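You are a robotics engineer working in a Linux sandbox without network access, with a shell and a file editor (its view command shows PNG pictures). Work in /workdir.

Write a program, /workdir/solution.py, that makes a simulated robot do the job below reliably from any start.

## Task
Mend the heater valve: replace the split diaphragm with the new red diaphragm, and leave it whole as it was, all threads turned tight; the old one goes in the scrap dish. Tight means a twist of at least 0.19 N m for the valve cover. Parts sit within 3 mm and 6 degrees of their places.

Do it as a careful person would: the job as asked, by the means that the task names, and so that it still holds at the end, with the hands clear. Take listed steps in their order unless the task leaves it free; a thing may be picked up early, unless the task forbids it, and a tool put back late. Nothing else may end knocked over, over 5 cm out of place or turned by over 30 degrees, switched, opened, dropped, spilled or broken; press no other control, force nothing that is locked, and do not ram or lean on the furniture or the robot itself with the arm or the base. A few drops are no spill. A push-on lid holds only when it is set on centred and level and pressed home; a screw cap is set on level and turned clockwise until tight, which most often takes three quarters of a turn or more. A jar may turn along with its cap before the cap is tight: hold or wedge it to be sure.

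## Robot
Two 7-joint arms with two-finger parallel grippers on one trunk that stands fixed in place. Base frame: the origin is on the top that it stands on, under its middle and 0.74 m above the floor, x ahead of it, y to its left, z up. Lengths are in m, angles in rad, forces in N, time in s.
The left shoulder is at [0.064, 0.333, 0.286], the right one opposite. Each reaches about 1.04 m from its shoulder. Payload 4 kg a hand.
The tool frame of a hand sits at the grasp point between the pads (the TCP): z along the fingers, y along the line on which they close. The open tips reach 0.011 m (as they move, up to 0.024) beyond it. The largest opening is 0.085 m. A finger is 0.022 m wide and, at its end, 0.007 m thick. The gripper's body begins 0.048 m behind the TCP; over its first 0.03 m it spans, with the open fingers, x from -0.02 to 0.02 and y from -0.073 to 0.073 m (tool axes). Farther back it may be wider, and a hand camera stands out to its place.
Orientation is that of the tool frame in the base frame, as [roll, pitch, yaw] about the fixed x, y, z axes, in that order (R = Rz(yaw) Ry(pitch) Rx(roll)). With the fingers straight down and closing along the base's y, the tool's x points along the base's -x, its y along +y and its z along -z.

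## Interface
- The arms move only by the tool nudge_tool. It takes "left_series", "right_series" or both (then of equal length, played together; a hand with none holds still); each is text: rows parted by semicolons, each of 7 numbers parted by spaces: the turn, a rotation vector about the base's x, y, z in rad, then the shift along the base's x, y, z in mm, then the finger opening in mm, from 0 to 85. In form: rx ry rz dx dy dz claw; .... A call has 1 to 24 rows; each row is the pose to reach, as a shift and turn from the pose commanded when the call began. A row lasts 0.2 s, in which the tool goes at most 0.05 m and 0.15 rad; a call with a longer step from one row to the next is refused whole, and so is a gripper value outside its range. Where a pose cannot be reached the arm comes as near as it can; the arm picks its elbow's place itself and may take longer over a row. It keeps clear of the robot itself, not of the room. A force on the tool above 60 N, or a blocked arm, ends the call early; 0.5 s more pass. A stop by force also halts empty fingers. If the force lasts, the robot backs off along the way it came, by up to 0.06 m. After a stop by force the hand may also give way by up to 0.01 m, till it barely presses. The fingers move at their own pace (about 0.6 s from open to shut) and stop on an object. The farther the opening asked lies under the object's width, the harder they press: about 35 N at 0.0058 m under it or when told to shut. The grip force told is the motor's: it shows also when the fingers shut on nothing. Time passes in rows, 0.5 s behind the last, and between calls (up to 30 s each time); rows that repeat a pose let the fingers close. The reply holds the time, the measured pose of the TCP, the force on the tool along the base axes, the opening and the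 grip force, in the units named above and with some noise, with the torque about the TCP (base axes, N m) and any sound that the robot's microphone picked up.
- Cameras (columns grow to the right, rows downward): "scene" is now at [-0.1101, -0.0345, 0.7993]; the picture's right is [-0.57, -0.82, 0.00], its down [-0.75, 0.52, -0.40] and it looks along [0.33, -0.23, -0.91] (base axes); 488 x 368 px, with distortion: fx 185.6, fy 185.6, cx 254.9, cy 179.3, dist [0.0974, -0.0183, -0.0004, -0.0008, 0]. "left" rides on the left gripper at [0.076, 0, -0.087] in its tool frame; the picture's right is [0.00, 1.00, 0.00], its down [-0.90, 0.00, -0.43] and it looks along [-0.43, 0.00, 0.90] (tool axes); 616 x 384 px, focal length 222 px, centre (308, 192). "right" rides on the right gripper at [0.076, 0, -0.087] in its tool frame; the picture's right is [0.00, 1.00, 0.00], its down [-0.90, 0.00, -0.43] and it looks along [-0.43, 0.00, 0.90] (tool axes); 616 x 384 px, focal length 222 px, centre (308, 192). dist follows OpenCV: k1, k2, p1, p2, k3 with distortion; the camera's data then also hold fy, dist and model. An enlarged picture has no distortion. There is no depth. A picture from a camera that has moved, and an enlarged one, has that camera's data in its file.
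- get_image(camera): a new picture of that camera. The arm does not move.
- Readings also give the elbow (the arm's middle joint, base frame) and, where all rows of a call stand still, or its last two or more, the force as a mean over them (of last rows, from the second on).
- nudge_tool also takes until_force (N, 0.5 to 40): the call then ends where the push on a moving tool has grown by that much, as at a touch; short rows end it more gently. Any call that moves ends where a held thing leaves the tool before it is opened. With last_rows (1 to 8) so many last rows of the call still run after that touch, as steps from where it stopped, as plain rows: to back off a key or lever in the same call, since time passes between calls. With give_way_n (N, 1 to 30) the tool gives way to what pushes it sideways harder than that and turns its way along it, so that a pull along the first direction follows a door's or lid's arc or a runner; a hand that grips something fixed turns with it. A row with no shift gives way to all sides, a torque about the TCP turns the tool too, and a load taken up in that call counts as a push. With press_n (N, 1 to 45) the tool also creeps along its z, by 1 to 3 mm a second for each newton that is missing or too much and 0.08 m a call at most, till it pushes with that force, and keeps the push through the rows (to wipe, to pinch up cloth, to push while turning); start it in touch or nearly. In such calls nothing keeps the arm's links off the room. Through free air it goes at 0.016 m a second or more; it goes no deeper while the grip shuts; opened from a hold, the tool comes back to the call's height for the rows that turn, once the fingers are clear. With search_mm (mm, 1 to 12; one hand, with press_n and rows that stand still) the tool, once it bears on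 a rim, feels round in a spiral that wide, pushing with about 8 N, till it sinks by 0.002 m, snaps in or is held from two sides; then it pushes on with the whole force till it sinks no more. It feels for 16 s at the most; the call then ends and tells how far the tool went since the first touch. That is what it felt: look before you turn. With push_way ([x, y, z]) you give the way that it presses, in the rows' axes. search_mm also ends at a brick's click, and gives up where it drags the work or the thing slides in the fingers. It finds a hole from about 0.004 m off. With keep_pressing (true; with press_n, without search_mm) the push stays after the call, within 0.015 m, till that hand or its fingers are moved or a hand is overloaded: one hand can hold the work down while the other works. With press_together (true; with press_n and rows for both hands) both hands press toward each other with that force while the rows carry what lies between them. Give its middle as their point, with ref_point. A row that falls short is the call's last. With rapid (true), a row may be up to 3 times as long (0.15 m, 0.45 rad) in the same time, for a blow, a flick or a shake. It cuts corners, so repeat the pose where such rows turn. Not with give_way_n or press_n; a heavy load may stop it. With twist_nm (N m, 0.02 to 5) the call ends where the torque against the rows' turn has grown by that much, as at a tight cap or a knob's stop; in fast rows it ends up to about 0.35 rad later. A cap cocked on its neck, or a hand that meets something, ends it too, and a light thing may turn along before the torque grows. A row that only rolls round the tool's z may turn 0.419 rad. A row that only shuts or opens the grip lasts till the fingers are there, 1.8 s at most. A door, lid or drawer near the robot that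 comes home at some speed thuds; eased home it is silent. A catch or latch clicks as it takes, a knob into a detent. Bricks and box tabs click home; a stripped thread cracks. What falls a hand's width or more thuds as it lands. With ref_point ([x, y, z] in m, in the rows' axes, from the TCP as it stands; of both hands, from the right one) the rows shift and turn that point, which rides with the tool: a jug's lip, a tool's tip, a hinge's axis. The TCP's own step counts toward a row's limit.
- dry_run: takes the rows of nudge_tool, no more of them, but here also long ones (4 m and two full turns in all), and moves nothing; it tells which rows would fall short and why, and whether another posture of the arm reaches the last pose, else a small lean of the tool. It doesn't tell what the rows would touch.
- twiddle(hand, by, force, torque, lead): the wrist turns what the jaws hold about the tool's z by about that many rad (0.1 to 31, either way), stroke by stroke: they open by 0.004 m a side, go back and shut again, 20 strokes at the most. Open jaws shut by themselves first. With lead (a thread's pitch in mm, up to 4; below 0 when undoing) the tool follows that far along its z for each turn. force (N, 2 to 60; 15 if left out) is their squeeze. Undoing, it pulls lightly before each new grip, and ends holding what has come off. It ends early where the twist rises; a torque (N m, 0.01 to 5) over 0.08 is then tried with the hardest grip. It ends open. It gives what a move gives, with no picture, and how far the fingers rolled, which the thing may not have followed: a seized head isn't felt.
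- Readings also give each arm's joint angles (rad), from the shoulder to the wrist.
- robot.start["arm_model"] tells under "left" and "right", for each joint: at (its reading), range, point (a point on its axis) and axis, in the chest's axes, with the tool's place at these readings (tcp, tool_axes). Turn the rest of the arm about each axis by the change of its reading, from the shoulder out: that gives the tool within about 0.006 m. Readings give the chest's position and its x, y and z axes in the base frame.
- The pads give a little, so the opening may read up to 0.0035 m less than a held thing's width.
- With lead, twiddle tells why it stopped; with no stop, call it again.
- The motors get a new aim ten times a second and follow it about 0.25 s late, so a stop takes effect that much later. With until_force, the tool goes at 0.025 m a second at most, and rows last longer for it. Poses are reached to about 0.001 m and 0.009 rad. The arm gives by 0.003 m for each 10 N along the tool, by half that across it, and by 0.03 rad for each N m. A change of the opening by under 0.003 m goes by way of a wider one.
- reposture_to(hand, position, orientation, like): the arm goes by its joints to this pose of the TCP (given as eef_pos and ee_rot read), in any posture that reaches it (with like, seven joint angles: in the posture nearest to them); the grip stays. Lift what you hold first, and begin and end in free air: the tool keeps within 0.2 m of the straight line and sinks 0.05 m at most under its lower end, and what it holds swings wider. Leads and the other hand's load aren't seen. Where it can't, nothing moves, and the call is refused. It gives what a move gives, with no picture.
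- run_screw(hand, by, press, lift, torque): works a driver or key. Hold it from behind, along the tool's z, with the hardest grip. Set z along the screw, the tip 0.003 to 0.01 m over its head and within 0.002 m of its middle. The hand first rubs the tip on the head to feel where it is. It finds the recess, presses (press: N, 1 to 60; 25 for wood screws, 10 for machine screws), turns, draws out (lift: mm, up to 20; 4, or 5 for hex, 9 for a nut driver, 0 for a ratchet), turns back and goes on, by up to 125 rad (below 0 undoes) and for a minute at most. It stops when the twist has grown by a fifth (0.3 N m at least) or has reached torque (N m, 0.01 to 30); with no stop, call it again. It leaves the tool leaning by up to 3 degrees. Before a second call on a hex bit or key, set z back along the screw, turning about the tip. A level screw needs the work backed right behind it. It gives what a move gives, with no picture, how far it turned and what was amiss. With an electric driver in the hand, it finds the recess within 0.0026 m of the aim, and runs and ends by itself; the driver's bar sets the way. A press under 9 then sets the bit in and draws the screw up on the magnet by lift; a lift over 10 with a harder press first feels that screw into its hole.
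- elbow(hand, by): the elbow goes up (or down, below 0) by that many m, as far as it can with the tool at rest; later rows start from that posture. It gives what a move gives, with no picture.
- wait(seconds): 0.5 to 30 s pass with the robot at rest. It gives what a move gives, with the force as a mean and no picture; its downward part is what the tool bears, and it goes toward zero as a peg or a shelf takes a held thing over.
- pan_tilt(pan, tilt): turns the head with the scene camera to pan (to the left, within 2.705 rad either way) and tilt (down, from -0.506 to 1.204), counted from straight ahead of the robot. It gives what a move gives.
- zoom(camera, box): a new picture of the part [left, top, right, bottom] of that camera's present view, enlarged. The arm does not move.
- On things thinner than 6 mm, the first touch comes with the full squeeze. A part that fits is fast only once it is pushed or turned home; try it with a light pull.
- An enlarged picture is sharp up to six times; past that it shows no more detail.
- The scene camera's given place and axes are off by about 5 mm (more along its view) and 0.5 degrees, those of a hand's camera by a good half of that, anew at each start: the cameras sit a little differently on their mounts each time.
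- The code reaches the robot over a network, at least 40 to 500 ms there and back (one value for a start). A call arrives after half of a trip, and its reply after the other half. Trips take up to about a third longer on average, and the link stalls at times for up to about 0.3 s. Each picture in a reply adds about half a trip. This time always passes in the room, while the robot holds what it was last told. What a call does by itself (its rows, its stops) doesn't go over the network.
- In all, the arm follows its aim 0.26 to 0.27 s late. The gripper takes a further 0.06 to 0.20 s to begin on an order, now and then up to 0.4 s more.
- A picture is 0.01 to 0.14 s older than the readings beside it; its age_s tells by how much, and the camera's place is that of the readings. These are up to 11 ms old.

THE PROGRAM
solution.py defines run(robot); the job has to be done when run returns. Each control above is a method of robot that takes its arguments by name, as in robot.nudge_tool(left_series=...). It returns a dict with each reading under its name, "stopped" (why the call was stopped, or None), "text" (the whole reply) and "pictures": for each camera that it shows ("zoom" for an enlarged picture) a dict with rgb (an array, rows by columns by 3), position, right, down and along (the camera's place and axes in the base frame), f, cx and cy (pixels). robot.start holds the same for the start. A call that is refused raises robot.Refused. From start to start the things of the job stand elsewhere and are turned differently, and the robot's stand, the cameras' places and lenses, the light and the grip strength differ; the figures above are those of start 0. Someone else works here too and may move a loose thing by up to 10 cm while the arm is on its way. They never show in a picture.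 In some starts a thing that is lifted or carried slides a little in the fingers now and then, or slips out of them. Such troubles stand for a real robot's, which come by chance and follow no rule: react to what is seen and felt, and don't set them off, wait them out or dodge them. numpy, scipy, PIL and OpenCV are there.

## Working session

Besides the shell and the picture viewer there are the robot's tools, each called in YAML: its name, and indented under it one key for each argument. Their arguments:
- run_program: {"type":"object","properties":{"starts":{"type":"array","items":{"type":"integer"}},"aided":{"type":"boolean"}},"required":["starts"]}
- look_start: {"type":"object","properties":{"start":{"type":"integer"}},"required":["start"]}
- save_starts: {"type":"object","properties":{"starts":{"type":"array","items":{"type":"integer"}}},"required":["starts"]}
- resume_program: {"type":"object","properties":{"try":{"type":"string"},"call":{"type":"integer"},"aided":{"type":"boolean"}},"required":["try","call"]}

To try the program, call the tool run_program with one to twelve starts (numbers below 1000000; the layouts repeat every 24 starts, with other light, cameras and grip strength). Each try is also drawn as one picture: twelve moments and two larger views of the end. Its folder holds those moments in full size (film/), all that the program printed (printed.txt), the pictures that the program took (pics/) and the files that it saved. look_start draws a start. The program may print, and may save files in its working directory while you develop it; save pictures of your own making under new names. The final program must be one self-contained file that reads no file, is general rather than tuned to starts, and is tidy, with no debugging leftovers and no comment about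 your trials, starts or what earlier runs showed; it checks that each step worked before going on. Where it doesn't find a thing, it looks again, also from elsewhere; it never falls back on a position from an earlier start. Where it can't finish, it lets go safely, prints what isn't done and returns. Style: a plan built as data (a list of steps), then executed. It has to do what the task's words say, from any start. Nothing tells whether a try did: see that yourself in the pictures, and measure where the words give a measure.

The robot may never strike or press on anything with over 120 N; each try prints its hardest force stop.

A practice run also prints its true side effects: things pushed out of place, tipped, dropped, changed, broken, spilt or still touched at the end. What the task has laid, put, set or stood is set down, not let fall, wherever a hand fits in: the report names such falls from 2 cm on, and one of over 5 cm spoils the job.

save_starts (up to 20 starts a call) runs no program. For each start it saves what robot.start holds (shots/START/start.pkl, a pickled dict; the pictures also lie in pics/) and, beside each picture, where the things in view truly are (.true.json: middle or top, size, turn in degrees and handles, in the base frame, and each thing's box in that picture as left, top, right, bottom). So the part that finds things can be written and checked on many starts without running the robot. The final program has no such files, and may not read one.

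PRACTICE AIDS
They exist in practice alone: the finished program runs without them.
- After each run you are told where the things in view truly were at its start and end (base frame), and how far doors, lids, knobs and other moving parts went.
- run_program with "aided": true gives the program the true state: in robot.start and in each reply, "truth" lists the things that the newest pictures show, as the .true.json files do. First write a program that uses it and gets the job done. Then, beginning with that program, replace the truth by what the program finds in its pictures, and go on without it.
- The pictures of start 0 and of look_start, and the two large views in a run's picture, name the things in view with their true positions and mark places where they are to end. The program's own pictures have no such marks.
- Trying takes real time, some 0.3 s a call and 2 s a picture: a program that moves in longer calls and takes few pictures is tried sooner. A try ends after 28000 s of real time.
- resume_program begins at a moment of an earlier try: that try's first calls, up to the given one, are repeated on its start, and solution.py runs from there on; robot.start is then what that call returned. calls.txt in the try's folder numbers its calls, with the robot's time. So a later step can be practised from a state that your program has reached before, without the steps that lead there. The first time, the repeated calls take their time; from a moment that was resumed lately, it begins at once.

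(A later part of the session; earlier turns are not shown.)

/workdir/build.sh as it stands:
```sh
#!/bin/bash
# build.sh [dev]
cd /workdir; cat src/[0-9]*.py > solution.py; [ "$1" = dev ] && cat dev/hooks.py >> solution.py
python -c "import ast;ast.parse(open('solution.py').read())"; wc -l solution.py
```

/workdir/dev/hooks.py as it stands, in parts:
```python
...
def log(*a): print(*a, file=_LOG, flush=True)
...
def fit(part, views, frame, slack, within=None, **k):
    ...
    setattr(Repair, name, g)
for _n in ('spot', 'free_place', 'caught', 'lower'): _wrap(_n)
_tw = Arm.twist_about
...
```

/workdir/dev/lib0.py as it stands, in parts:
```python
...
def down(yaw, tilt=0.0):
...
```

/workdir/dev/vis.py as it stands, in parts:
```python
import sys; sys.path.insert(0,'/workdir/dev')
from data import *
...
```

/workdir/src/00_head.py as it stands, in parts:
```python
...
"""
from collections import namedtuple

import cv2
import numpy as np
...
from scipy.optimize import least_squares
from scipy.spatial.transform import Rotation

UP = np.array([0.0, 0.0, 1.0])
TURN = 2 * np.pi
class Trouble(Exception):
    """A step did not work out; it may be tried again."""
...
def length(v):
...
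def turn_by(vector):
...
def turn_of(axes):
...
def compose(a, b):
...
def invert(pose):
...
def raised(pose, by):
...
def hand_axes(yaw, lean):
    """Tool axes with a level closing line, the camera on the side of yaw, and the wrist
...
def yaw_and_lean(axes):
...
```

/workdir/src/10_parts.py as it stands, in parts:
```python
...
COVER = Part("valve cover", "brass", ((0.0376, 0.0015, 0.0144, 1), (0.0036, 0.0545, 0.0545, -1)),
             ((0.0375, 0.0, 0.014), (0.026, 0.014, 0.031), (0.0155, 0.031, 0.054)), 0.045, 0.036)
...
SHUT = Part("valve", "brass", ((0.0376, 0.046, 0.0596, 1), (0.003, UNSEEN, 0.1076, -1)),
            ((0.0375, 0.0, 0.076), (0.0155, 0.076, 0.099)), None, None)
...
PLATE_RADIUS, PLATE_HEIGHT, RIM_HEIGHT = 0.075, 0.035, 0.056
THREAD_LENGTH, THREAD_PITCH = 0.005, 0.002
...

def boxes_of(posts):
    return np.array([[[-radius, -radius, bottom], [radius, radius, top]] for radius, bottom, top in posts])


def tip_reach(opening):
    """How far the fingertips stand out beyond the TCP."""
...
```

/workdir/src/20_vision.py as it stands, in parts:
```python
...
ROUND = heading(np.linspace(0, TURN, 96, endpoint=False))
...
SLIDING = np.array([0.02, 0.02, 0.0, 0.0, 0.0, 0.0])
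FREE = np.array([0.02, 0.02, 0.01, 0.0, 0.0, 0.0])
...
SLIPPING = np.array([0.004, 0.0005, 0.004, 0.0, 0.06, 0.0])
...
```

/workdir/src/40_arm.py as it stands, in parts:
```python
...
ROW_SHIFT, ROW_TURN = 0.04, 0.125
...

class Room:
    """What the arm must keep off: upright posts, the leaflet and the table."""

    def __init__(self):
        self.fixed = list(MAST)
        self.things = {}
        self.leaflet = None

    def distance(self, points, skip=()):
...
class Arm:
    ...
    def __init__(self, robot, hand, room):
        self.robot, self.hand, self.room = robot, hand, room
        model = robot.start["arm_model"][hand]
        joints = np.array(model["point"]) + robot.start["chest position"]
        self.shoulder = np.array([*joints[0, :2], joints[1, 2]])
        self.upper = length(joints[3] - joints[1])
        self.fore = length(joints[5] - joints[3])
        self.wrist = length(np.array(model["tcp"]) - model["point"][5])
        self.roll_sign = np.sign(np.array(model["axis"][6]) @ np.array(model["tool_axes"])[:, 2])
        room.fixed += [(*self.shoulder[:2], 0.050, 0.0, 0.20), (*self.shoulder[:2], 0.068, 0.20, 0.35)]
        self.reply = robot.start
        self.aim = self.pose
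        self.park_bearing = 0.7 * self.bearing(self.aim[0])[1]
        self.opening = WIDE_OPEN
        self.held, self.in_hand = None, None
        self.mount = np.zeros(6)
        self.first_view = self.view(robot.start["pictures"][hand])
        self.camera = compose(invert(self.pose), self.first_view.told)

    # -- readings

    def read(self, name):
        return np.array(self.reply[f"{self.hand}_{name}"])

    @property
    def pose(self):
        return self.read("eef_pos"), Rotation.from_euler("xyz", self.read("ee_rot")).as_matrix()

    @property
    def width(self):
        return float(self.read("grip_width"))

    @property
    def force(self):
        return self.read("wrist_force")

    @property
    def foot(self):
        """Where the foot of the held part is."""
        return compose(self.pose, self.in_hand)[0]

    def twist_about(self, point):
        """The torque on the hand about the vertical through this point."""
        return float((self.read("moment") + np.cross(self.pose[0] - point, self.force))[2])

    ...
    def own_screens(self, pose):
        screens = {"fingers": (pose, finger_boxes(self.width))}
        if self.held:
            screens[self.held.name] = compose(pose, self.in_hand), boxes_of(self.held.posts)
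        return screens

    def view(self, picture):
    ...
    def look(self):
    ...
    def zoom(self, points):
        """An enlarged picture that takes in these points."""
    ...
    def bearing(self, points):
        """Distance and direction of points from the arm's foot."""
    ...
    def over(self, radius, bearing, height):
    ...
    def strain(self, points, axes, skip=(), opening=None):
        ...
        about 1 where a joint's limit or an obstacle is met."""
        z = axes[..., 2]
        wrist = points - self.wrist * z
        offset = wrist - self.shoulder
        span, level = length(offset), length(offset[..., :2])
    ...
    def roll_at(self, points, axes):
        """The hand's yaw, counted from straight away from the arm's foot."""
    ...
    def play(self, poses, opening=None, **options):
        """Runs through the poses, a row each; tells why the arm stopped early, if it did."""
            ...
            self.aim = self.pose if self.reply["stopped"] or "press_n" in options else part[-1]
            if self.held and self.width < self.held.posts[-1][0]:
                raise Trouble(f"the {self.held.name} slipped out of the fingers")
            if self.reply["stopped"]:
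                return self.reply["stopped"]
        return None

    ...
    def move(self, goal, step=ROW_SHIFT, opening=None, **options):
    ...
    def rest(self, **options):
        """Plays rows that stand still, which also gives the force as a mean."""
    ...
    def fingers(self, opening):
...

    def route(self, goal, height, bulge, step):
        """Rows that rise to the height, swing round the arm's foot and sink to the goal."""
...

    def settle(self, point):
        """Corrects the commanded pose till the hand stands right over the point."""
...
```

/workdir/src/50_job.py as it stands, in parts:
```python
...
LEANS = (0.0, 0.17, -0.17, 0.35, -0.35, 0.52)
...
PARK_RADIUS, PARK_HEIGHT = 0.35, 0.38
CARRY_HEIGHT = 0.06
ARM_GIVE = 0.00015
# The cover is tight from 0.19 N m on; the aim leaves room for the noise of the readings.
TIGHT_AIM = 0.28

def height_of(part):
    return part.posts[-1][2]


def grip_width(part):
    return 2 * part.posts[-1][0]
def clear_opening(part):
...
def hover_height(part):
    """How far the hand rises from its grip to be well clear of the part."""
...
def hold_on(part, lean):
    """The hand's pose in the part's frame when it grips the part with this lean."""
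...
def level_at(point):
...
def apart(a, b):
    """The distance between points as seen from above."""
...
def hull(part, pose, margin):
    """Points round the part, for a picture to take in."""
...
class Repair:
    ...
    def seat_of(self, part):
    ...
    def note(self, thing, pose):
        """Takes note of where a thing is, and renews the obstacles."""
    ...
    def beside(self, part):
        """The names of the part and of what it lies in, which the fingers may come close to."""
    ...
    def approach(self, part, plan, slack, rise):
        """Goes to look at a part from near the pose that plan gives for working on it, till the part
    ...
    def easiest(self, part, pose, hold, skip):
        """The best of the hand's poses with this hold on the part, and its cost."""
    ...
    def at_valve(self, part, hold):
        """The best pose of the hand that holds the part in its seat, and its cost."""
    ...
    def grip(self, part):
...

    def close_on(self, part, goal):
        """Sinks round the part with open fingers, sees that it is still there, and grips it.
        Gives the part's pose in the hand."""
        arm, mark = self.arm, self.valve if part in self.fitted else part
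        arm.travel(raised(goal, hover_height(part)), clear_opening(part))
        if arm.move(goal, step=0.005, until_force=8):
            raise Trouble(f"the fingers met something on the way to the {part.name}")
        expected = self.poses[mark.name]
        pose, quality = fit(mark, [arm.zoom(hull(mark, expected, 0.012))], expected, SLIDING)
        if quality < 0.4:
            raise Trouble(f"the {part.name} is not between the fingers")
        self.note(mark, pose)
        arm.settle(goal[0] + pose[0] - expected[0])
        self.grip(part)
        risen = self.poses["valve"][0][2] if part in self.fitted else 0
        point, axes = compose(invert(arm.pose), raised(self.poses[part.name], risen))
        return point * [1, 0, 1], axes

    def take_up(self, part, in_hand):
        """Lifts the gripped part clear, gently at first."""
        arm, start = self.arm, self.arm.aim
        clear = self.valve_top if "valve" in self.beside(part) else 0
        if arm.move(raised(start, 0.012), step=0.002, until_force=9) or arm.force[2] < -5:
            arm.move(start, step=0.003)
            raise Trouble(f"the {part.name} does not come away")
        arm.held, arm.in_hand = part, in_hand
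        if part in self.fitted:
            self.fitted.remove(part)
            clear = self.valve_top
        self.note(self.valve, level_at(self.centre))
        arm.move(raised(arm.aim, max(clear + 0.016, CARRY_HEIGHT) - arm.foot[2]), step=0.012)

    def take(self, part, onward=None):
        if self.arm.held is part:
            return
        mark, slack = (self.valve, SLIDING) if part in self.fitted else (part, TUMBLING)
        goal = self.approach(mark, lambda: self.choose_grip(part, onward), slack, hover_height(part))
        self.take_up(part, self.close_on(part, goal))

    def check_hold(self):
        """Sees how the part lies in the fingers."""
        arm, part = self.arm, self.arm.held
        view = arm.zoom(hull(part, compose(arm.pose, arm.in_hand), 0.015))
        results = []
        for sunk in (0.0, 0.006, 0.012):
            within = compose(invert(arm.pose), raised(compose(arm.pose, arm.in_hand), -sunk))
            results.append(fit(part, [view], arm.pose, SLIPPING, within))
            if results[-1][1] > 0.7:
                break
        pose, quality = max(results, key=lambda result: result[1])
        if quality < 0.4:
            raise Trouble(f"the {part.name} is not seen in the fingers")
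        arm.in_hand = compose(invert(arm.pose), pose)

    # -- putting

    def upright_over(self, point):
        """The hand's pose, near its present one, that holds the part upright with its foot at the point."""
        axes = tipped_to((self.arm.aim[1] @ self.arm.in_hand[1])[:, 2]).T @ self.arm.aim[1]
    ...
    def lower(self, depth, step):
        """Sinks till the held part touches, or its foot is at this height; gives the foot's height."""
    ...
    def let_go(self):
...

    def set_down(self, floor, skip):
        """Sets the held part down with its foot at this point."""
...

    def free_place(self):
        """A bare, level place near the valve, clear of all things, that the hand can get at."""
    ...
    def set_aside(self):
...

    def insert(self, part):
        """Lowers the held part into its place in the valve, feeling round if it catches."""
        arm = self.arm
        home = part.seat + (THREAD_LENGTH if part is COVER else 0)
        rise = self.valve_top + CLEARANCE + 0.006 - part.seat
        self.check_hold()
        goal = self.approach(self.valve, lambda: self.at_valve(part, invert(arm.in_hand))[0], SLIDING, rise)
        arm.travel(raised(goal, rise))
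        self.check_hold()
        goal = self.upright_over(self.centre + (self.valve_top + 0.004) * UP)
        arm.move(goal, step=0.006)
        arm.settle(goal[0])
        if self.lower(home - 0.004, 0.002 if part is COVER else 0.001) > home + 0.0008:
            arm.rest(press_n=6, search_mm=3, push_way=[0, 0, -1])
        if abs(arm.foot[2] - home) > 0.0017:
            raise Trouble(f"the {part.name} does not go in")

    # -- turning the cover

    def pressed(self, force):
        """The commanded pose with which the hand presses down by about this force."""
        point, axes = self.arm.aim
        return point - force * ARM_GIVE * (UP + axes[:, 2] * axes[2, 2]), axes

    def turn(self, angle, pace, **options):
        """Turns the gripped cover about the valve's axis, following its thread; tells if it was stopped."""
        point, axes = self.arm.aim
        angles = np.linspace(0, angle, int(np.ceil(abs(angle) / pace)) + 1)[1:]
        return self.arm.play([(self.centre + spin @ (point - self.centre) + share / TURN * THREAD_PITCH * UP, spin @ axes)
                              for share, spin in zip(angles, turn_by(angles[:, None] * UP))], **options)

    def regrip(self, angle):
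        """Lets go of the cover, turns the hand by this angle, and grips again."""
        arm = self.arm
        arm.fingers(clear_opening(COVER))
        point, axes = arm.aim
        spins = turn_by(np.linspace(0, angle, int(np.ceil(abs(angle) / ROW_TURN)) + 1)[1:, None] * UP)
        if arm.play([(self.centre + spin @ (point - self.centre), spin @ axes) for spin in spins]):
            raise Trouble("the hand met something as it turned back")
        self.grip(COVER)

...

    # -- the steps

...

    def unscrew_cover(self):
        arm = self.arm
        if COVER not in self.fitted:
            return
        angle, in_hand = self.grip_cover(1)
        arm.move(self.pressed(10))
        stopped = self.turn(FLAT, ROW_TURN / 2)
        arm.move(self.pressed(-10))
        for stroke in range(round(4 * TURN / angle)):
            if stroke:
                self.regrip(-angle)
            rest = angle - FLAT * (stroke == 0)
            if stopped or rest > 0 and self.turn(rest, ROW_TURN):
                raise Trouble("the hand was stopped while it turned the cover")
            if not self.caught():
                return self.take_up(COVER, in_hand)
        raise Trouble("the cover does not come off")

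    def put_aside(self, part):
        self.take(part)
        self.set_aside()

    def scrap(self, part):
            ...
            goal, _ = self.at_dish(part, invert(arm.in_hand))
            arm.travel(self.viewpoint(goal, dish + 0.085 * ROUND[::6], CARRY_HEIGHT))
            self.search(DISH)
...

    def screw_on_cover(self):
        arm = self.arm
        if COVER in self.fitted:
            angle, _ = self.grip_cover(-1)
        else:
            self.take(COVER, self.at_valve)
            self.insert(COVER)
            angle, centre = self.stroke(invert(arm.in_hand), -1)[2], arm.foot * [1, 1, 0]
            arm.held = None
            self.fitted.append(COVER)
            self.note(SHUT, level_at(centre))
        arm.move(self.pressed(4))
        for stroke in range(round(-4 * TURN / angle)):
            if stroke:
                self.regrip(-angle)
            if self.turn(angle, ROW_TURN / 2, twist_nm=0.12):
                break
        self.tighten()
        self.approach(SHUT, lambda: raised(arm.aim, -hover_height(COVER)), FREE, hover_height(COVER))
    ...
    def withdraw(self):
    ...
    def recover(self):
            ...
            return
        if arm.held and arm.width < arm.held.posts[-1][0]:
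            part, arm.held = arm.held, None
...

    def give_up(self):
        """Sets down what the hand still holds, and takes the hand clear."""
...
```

View /tmp/m.png

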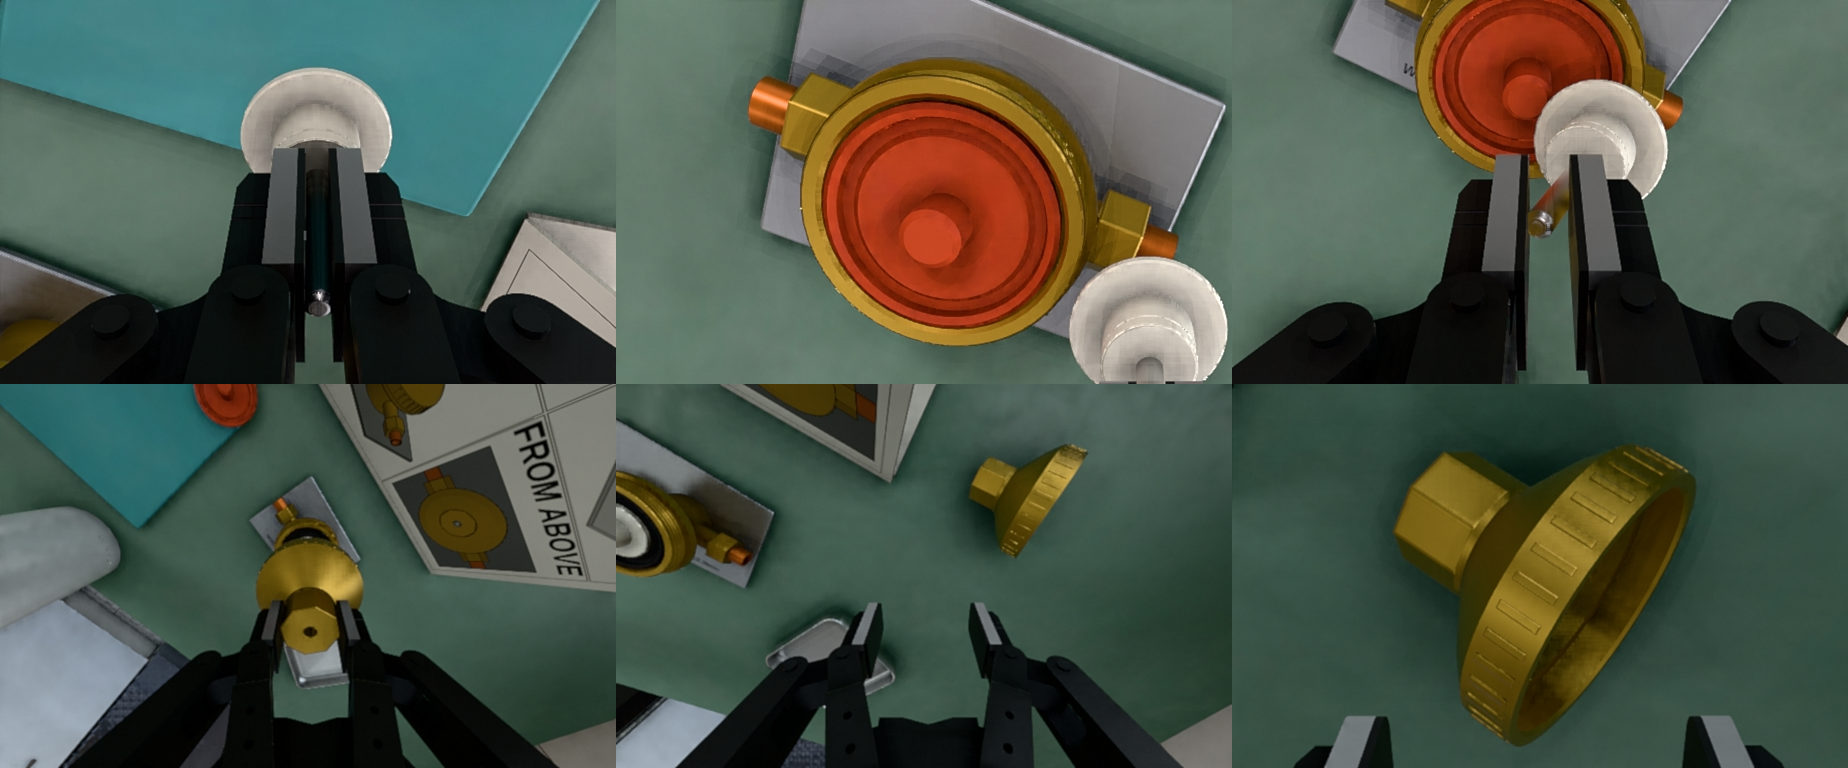

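```bash
cd /workdir; cat > dev/ed.py <<'EOF'
def sub(path, old, new):
    path='/workdir/'+path
    s=open(path).read(); assert s.count(old)==1,(path,old[:70],s.count(old)); open(path,'w').write(s.replace(old,new))
def between(path, a, b, new):
    path='/workdir/'+path
    s=open(path).read(); assert s.count(a)==1,(path,a,s.count(a)); i=s.index(a); j=s.index(b,i+1) if b else len(s); open(path,'w').write(s[:i]+new+s[j:])
EOF
python - <<'EOF'
import sys; sys.path.insert(0,'/workdir/dev')
from ed import *
A='src/40_arm.py'; J='src/50_job.py'
between(A,'    def route(self','    def settle(self','''    def route(self, goal, bulge, opening):
        """A way that swings round the arm's foot at heights that keep it clear, and low with a load.
        Gives its cost and its poses."""
        ends = []
        for pose, roll in ((self.aim, self.roll), (goal, self.roll_at(*goal))):
            yaw, lean = yaw_and_lean(pose[1])
            askew = turn_of(hand_axes(yaw, lean).T @ pose[1])
            ends.append(np.array([*self.bearing(pose[0]), roll, lean, *askew]))
        path = np.linspace(*ends, 41)
        path[:, 0] += bulge * np.sin(np.linspace(0, np.pi, len(path)))
        track = self.over(path[:, 0], path[:, 1], 0.0)
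        axes = hand_axes(path[:, 1] + path[:, 2], path[:, 3]) @ turn_by(path[:, 4:])
        strides = strides_along(track, axes, ROW_SHIFT) * ROW_SHIFT

        first, last = self.aim[0][2], goal[0][2]
        lowest = min(first, last)
        if self.held:
            lowest = min(lowest, self.carry_height - min((axes @ self.in_hand[0])[:, 2]))
        heights = np.sort(np.append(np.arange(lowest, 0.45, 0.012), (first, last)))
        points = track[:, None] + heights[:, None] * UP
        toll = 2 + 300 * self.strain(points, axes[:, None], opening=opening) ** 2 + heights * (25 if self.held else -1)
        climb = np.cumsum(toll * np.gradient(heights), 1)
        level = np.searchsorted(heights, first)
        total, came_from = np.abs(climb[0] - climb[0, level]), [np.full(len(heights), level)]
        for k, stride in enumerate(strides, 1):
            options = total + stride * toll[k] + np.abs(climb[k, :, None] - climb[k])
            total = options.min(1)
            came_from.append(options.argmin(1))

        level = np.searchsorted(heights, last)
        cost, cells = total[level], []
        for k in reversed(range(len(path))):
            way = 1 if came_from[k][level] > level else -1
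            cells += [(k, index) for index in range(level, came_from[k][level] + way, way)]
            level = came_from[k][level]
        stations, levels = np.array(cells[::-1]).T
        return cost, points[stations, levels], axes[stations]

    def travel(self, goal, opening=None):
        """Goes to the goal by a way that is clear."""
        width = max(self.width, opening or 0)
        _, points, axes = min((self.route(goal, bulge, width) for bulge in (0.0, 0.05, 0.1)), key=lambda way: way[0])
        strain = self.strain(points, axes, opening=width)
        if strain.max() > max(strain[0], strain[-1]) + 1:
            raise Trouble("there is no clear way")
        points, axes = smoothed(points), axes
        rows = np.append(0, np.cumsum(strides_along(points, axes, 0.015 if self.held else 0.025)))
        marks = np.interp(np.linspace(0, rows[-1], int(rows[-1]) + 2)[1:], rows, np.arange(len(rows)))
        between = Slerp(np.arange(len(axes)), Rotation.from_matrix(axes))(marks).as_matrix()
        places = np.stack([np.interp(marks, np.arange(len(points)), values) for values in points.T], -1)
        stopped = self.play(list(zip(places, between)), opening)
        if stopped or length(self.pose[0] - goal[0]) > 0.006:
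            self.aim = self.pose
            raise Trouble(f"the arm did not get there ({stopped})")

'''.replace("        points, axes = smoothed(points), axes\n",""))
sub(A,'''class Room:''','''def strides_along(points, axes, step):
    """How many rows each stride from one pose to the next needs, with rows of this length."""
    spins = length(turn_of(axes[1:] @ axes[:-1].transpose(0, 2, 1)))
    return np.maximum(length(np.diff(points, axis=0)) / step, spins / ROW_TURN) + 1e-6


class Room:''')
sub('src/00_head.py','import Rotation','import Rotation, Slerp')
sub(A,'''        self.held, self.in_hand = None, None
''','''        self.held = self.in_hand = self.held_width = self.lost = None
''')
sub(A,'''            if self.held and self.width < self.held.posts[-1][0]:
                raise Trouble(f"the {self.held.name} slipped out of the fingers")
''','''            if self.held and (self.width < 0.7 * self.held_width or "left the tool" in str(self.reply["stopped"])):
                self.lost, self.held = self.held, None
                raise Trouble(f"the {self.lost.name} slipped out of the fingers")
''')
sub(A,'''    def twist_about(self''','''    @property
    def sag(self):
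        """How far the held part could slide down and still be in the fingers."""
        top = self.in_hand[0] + height_of(self.held) * self.in_hand[1][:, 2]
        return max(tip_reach(self.held_width) - top[2], 0.004)

    @property
    def carry_height(self):
        return self.sag + 0.014

    def twist_about(self''')
sub(A,'''        if self.held:
            rim = self.in_hand[0] + self.held.posts[0][0] * ROUND[::12] @ self.in_hand[1].T
            balls = np.vstack([balls, np.insert(rim, 3, 0.002, axis=1)])
''','''        if self.held:
            rim = self.held.posts[0][0] * ROUND[::12] - max(self.sag - 0.008, 0) * UP
            balls = np.vstack([balls, np.insert(self.in_hand[0] + rim @ self.in_hand[1].T, 3, 0.002, axis=1)])
''')
sub(A,'''        z = axes[..., 2]
        wrist = points''','''        z = axes[..., 2] + 0 * points
        wrist = points''')
sub(J,'''def height_of(part):
    return part.posts[-1][2]


''','')
sub('src/10_parts.py','def boxes_of(posts):','''def height_of(part):
    return part.posts[-1][2]


def boxes_of(posts):''')
sub(J,'CARRY_HEIGHT = 0.06\n','')
between(J,'    def close_on(self','    def take(self','''    def close_on(self, part, goal):
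        """Sinks round the part with open fingers, sees that it is still there, and grips it.
        Gives the hand's pose for the grip as the part lies now."""
        arm, mark = self.arm, self.valve if part in self.fitted else part
        arm.travel(raised(goal, hover_height(part)), clear_opening(part))
        if arm.move(goal, step=0.005, until_force=8):
            raise Trouble(f"the fingers met something on the way to the {part.name}")
        expected = self.poses[mark.name]
        pose, quality = fit(mark, [arm.zoom(hull(mark, expected, 0.012))], expected, SLIDING)
        if quality < 0.4:
            raise Trouble(f"the {part.name} is not between the fingers")
        self.note(mark, pose)
        goal = goal[0] + pose[0] - expected[0], goal[1]
        arm.move(goal)
        self.grip(part)
        return goal

    def take_up(self, part, in_hand):
        """Lifts the gripped part clear, gently at first."""
        arm, start, in_valve = self.arm, self.arm.aim, "valve" in self.beside(part)
        if arm.move(raised(start, 0.012), step=0.002, until_force=9) or arm.force[2] < -5:
            arm.move(start, step=0.003)
            raise Trouble(f"the {part.name} does not come away")
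        arm.held, arm.in_hand, arm.held_width = part, in_hand, min(arm.width + 0.001, grip_width(part))
        if part in self.fitted:
            self.fitted.remove(part)
        self.note(self.valve, level_at(self.centre))
        self.lift_clear(in_valve)

    def lift_clear(self, of_valve):
        arm = self.arm
        height = self.valve_top + arm.sag + 0.006 if of_valve else arm.carry_height
        arm.move(raised(arm.aim, max(height - arm.foot[2], 0)), step=0.012)

''')
sub(J,"min(arm.width + 0.001, grip_width(part))","grip_width(part)")
sub(J,'''        self.take_up(part, self.close_on(part, goal))
''','''        self.take_up(part, compose(invert(self.close_on(part, goal)), self.poses[part.name]))
''')
between(J,'    def check_hold(self','    # -- putting','''    def check_hold(self):
        """Sees how the part lies in the fingers.  If that can't be made out, the part is put down."""
        arm, part = self.arm, self.arm.held
        pose = compose(arm.pose, arm.in_hand)
        view = arm.zoom(np.vstack([hull(part, pose, 0.015), hull(part, raised(pose, -arm.sag), 0.008)]))
        best, quality = None, 0.45
        for swing, sunk in product((0.0, 0.25, -0.25), np.append(np.arange(0, arm.sag, 0.006), -0.006)):
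            within = compose((np.zeros(3), turn_by([0, swing, 0])), compose(invert(arm.pose), raised(pose, -sunk)))
            found = fit(part, [view], arm.pose, SLIPPING, within)
            if found[1] > quality:
                best, quality = found
            if quality > 0.7:
                break
        if best is None:
            self.put_down_by_touch()
            raise Trouble(f"the {part.name} sat askew in the fingers")
        arm.in_hand = compose(invert(arm.pose), best)

''')
sub('src/00_head.py','from collections import namedtuple\n','from collections import namedtuple\nfrom itertools import product\n')
between(J,'    def set_down(self','    def free_place','''    def carry_to(self, floor, skip):
        arm = self.arm
        goal, _ = self.easiest(arm.held, level_at(floor), invert(arm.in_hand), skip)
        arm.travel(raised(goal, arm.carry_height + (0.012 if skip else -floor[2])))

    def set_down(self, floor, skip):
        """Sets the held part down with its foot at this point."""
        arm, part = self.arm, self.arm.held
        self.carry_to(floor, skip)
        self.check_hold()
        if arm.move(raised(self.upright_over(floor), 0.008), step=0.004, until_force=4) \\
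                or self.lower(floor[2] - 0.006, 0.001) > floor[2] + 0.004:
            raise Trouble(f"the {part.name} met something before the place where it was to stand")
        self.let_go()

    def put_down_by_touch(self):
        self.look()
        self.carry_to(self.free_place(), ())
        self.lower(-0.006, 0.002)
        self.let_go()

''')
between(J,'    def insert(self','    # -- the steps','''    def insert(self, part):
        """Lowers the held part into its place in the valve, feeling round if it catches."""
        arm = self.arm
        home = part.seat + (THREAD_LENGTH if part is COVER else 0)
        rise = self.valve_top + arm.sag + 0.006 - part.seat
        goal = self.approach(self.valve, lambda: self.at_valve(part, invert(arm.in_hand))[0], SLIDING, rise)
        arm.travel(raised(goal, rise))
        self.check_hold()
        goal = self.upright_over(self.centre + (self.valve_top + 0.004) * UP)
        if arm.move(goal, step=0.004, until_force=4):
            raise Trouble(f"the {part.name} met the valve too early")
        arm.settle(goal[0])
        if self.lower(home - 0.004, 0.002 if part is COVER else 0.001) > home + 0.0008:
            arm.rest(press_n=6, search_mm=3, push_way=[0, 0, -1])
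        if not -0.003 < arm.foot[2] - home < 0.0017:
            raise Trouble(f"the {part.name} does not go in")

    # -- turning the cover

    def screwed(self, pose, angle, press=0.0):
        """The hand's pose on the cover when that is turned by this angle, pressing down by about this force."""
        spin = turn_by(angle * UP)
        point, axes = self.centre + spin @ (pose[0] - self.centre), spin @ pose[1]
        return point + angle / TURN * THREAD_PITCH * UP - press * ARM_GIVE * (UP + axes[:, 2] * axes[2, 2]), axes

    def turn(self, start, angle, pace, press=0.0, **options):
        """Turns the gripped cover from this pose of the hand; tells if it was stopped."""
        angles = np.linspace(0, angle, int(np.ceil(abs(angle) / pace)) + 1)
        return self.arm.play([self.screwed(start, share, press) for share in angles], **options)

    def regrip(self, start, angle):
        """Lets go of the cover after a stroke, turns the hand back and grips again; gives the hand's pose."""
        start = raised(start, angle / TURN * THREAD_PITCH)
        self.arm.fingers(clear_opening(COVER))
        angles = np.linspace(angle, 0, int(np.ceil(abs(angle) / ROW_TURN)) + 1)
        if self.arm.play([self.screwed(start, share) for share in angles]):
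            raise Trouble("the hand met something as it turned back")
        self.grip(COVER)
        return start

    def grip_cover(self, way):
        """Grips the cover on the valve for strokes this way round; gives the hand's pose and their angle."""
        def plan():
            strokes = [(self.stroke(hold_on(COVER, lean), way), lean) for lean in LEANS]
            return min(strokes, key=lambda choice: choice[0][1] + 0.4 * abs(choice[1]))[0]

        self.approach(SHUT, lambda: plan()[0], FREE, hover_height(COVER))
        goal, _, angle = plan()
        return self.close_on(COVER, goal), angle

    def tighten(self):
        """Turns the gripped cover on in small steps, pressing the valve to the table, till it is tight."""
        arm, start, twists = self.arm, self.arm.pose, [0.0]
        while np.mean(twists[-2:]) < TIGHT_AIM:
            if len(twists) > 14:
                raise Trouble("the cover does not get tight")
            arm.play([self.screwed(start, -0.025 * len(twists), 8)] * 4)
            twists.append(abs(arm.twist_about(self.centre)))
        arm.fingers(clear_opening(COVER))
        arm.move(raised(arm.aim, hover_height(COVER)), step=0.01)

''')
between(J,'    def unscrew_cover(self','    def put_aside','''    def unscrew_cover(self):
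        """Loosens the cover with the valve pressed to the table, and turns it till it lifts off."""
        arm = self.arm
        if COVER not in self.fitted:
            return
        start, angle = self.grip_cover(1)
        in_hand = compose(invert(start), raised(self.seat_of(COVER), self.poses["valve"][0][2]))
        for stroke in range(round(4 * TURN / angle)):
            if stroke:
                start = self.regrip(start, angle)
            if self.turn(start, angle, ROW_TURN) if stroke else self.turn(start, angle, ROW_TURN / 2, press=8):
                raise Trouble("the hand was stopped while it turned the cover")
            risen = compose(self.screwed(start, angle), in_hand)[0][2] - COVER.seat
            if stroke and risen > THREAD_LENGTH - 0.0008:
                if not arm.move(raised(arm.aim, 0.006), step=0.0005, until_force=5) and arm.force[2] > -5:
                    return self.take_up(COVER, in_hand)
        raise Trouble("the cover does not come off")

''')
sub(J,"dish + 0.085 * ROUND[::6], CARRY_HEIGHT))","dish + 0.085 * ROUND[::6], arm.carry_height + 0.016))")
between(J,'    def screw_on_cover(self','        self.tighten()','''    def screw_on_cover(self):
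        arm = self.arm
        if COVER in self.fitted:
            start, angle = self.grip_cover(-1)
        else:
            self.take(COVER, self.at_valve)
            self.insert(COVER)
            start, angle, centre = arm.pose, self.stroke(invert(arm.in_hand), -1)[2], arm.foot * [1, 1, 0]
            arm.held = None
            self.fitted.append(COVER)
            self.note(SHUT, level_at(centre))
        for stroke in range(round(-4 * TURN / angle)):
            if stroke:
                start = self.regrip(start, angle)
            if self.turn(start, angle, ROW_TURN / 2, press=4, twist_nm=0.12):
                break
''')
between(J,'        if arm.held and arm.width <','    def give_up','''        if arm.lost:
            self.note(arm.lost, level_at(arm.foot * [1, 1, 0]))
            arm.lost = None
        if arm.held:
            self.lift_clear(apart(arm.foot, self.centre) < PLATE_RADIUS + 0.04)
        else:
            arm.fingers(max(arm.width, clear_opening(COVER)))
            arm.move(raised(arm.aim, max(0.17 - arm.aim[0][2], 0)), step=0.01)

''')
sub(J,'''                self.set_aside()
            self.withdraw()''','''                self.put_down_by_touch()
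            self.withdraw()''')
sub('dev/hooks.py',"'free_place', 'caught', 'lower'","'free_place', 'lower'")
EOF
./build.sh dev
cat > dev/sum.sh <<'EOF'
#!/bin/bash
# sum.sh runprefix : troubles with the next fit, twists, cpu
for d in /workdir/runs/$1*; do echo "--- $(basename $d) $(tail -1 $d/log.txt | cut -c1-60)"; grep -A14 '^!!' $d/log.txt | grep -E '^!!|fit ' | awk '/^!!/{print; n=0; next} n++<2{print}' | sed -E "s/, /,/g; s/'//g" | cut -c1-150 | head -${2:-12}; echo "twist: $(grep '  twist' $d/log.txt | awk '{printf "%s ",$2}')"; done
EOF
chmod +x dev/sum.sh
```

```text
1450 solution.py
```

run_program:
  starts: [37,38,39]
  aided: true

```text
start 37: the program ran to its end; ended at 585 s after 285 calls; force stops 0; side effects: none; picture: runs/017_start37/film.png
truly, at the start (base frame, m): heater valve middle [0.355, 0.179, 0.028], turned 172.0 degrees; red diaphragm middle [0.249, 0.075, 0.009], turned 108.0 degrees; push pin middle [0.355, 0.179, 0.081], turned 172.0 degrees; valve cover middle [0.355, 0.179, 0.072], turned 172.0 degrees; scrap top [0.135, 0.167, 0.004], turned -178.0 degrees; heater valve leaflet middle [0.304, -0.107, 0.133], turned -170.0 degrees; repair mat middle [0.585, 0.137, 0.004], turned -178.0 degrees; scrap dish middle [0.135, 0.167, 0.01], turned -178.0 degrees
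truly, at the end (base frame, m): heater valve middle [0.354, 0.178, 0.028], turned -164.0 degrees; red diaphragm middle [0.354, 0.177, 0.059], turned 169.0 degrees; push pin middle [0.354, 0.177, 0.081], turned -172.0 degrees; valve cover middle [0.354, 0.178, 0.072], turned 20.0 degrees; split diaphragm middle [0.133, 0.171, 0.013], turned -118.0 degrees; scrap top [0.135, 0.168, 0.004], turned -178.0 degrees; heater valve leaflet middle [0.304, -0.107, 0.133], turned -170.0 degrees; scrap dish middle [0.135, 0.168, 0.01], turned -178.0 degrees; repair mat middle [0.585, 0.137, 0.004], turned -178.0 degrees
lay the split diaphragm in the scrap dish: the split diaphragm slipped out of the fingers
fit the push pin: the push pin is not between the fingers
screw the cover on tight: the valve cover does not go in
screw the cover on tight: the valve cover slipped out of the fingers
screw the cover on tight: the valve cover does not come away
screw the cover on tight: the valve cover does not come away
The valve is mended.

start 38: the program ran to its end; ended at 260 s after 102 calls; force stops 0; side effects: none; picture: runs/017_start38/film.png
truly, at the start (base frame, m): heater valve middle [0.346, -0.283, 0.028], turned -53.0 degrees; red diaphragm middle [0.252, -0.151, 0.015], turned -122.0 degrees; push pin middle [0.346, -0.283, 0.081], turned -53.0 degrees; valve cover middle [0.346, -0.283, 0.072], turned -53.0 degrees; scrap top [0.398, -0.475, 0.004], turned -71.0 degrees; heater valve leaflet middle [0.435, -0.095, 0.133], turned -45.0 degrees; scrap dish middle [0.398, -0.475, 0.01], turned -71.0 degrees
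truly, at the end (base frame, m): heater valve middle [0.344, -0.284, 0.028], turned -52.0 degrees; red diaphragm middle [0.252, -0.151, 0.015], turned -122.0 degrees; push pin middle [0.345, -0.284, 0.081], turned -52.0 degrees; valve cover middle [0.242, -0.456, 0.027], turned 6.0 degrees; split diaphragm middle [0.344, -0.284, 0.059], turned -52.0 degrees; scrap top [0.398, -0.475, 0.004], turned -71.0 degrees; scrap dish middle [0.398, -0.475, 0.01], turned -71.0 degrees; heater valve leaflet middle [0.435, -0.095, 0.133], turned -45.0 degrees; repair mat middle [0.131, -0.166, 0.004], turned -45.0 degrees
put the cover aside: the valve cover met something before the place where it was to stand
put the cover aside: the valve cover met something before the place where it was to stand
put the cover aside: the valve cover met something before the place where it was to stand
put the cover aside: the valve cover met something before the place where it was to stand
put the cover aside: the valve cover met something before the place where it was to stand
put the cover aside: the valve cover met something before the place where it was to stand
Not done: put the cover aside; put the push pin aside; lay the split diaphragm in the scrap dish; fit the red diaphragm; fit the push pin; screw the cover on tight; take the hand clear

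start 39: the program ran to its end; ended at 215 s after 98 calls; force stops 0; side effects: none; picture: runs/017_start39/film.png
truly, at the start (base frame, m): heater valve middle [0.351, -0.23, 0.028], turned -37.0 degrees; red diaphragm middle [0.152, -0.059, 0.017], turned -37.0 degrees; push pin middle [0.351, -0.23, 0.081], turned -37.0 degrees; valve cover middle [0.351, -0.23, 0.072], turned -37.0 degrees; scrap top [0.402, -0.466, 0.004], turned -23.0 degrees; heater valve leaflet middle [0.487, -0.129, 0.133], turned -46.0 degrees; scrap dish middle [0.402, -0.466, 0.01], turned -23.0 degrees
truly, at the end (base frame, m): heater valve middle [0.352, -0.229, 0.028], turned -37.0 degrees; red diaphragm middle [0.152, -0.059, 0.017], turned -37.0 degrees; push pin middle [0.351, -0.23, 0.081], turned -37.0 degrees; valve cover middle [0.296, -0.375, 0.027], turned 28.0 degrees; split diaphragm middle [0.351, -0.23, 0.059], turned -37.0 degrees; scrap dish middle [0.402, -0.466, 0.01], turned -23.0 degrees; heater valve leaflet middle [0.487, -0.129, 0.133], turned -46.0 degrees; repair mat middle [0.134, -0.133, 0.004], turned -37.0 degrees
put the cover aside: the valve cover met something before the place where it was to stand
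put the cover aside: the valve cover met something before the place where it was to stand
put the cover aside: the valve cover met something before the place where it was to stand
put the cover aside: the valve cover met something before the place where it was to stand
put the cover aside: the valve cover met something before the place where it was to stand
put the cover aside: the valve cover met something before the place where it was to stand
Not done: put the cover aside; put the push pin aside; lay the split diaphragm in the scrap dish; fit the red diaphragm; fit the push pin; screw the cover on tight; take the hand clear
```

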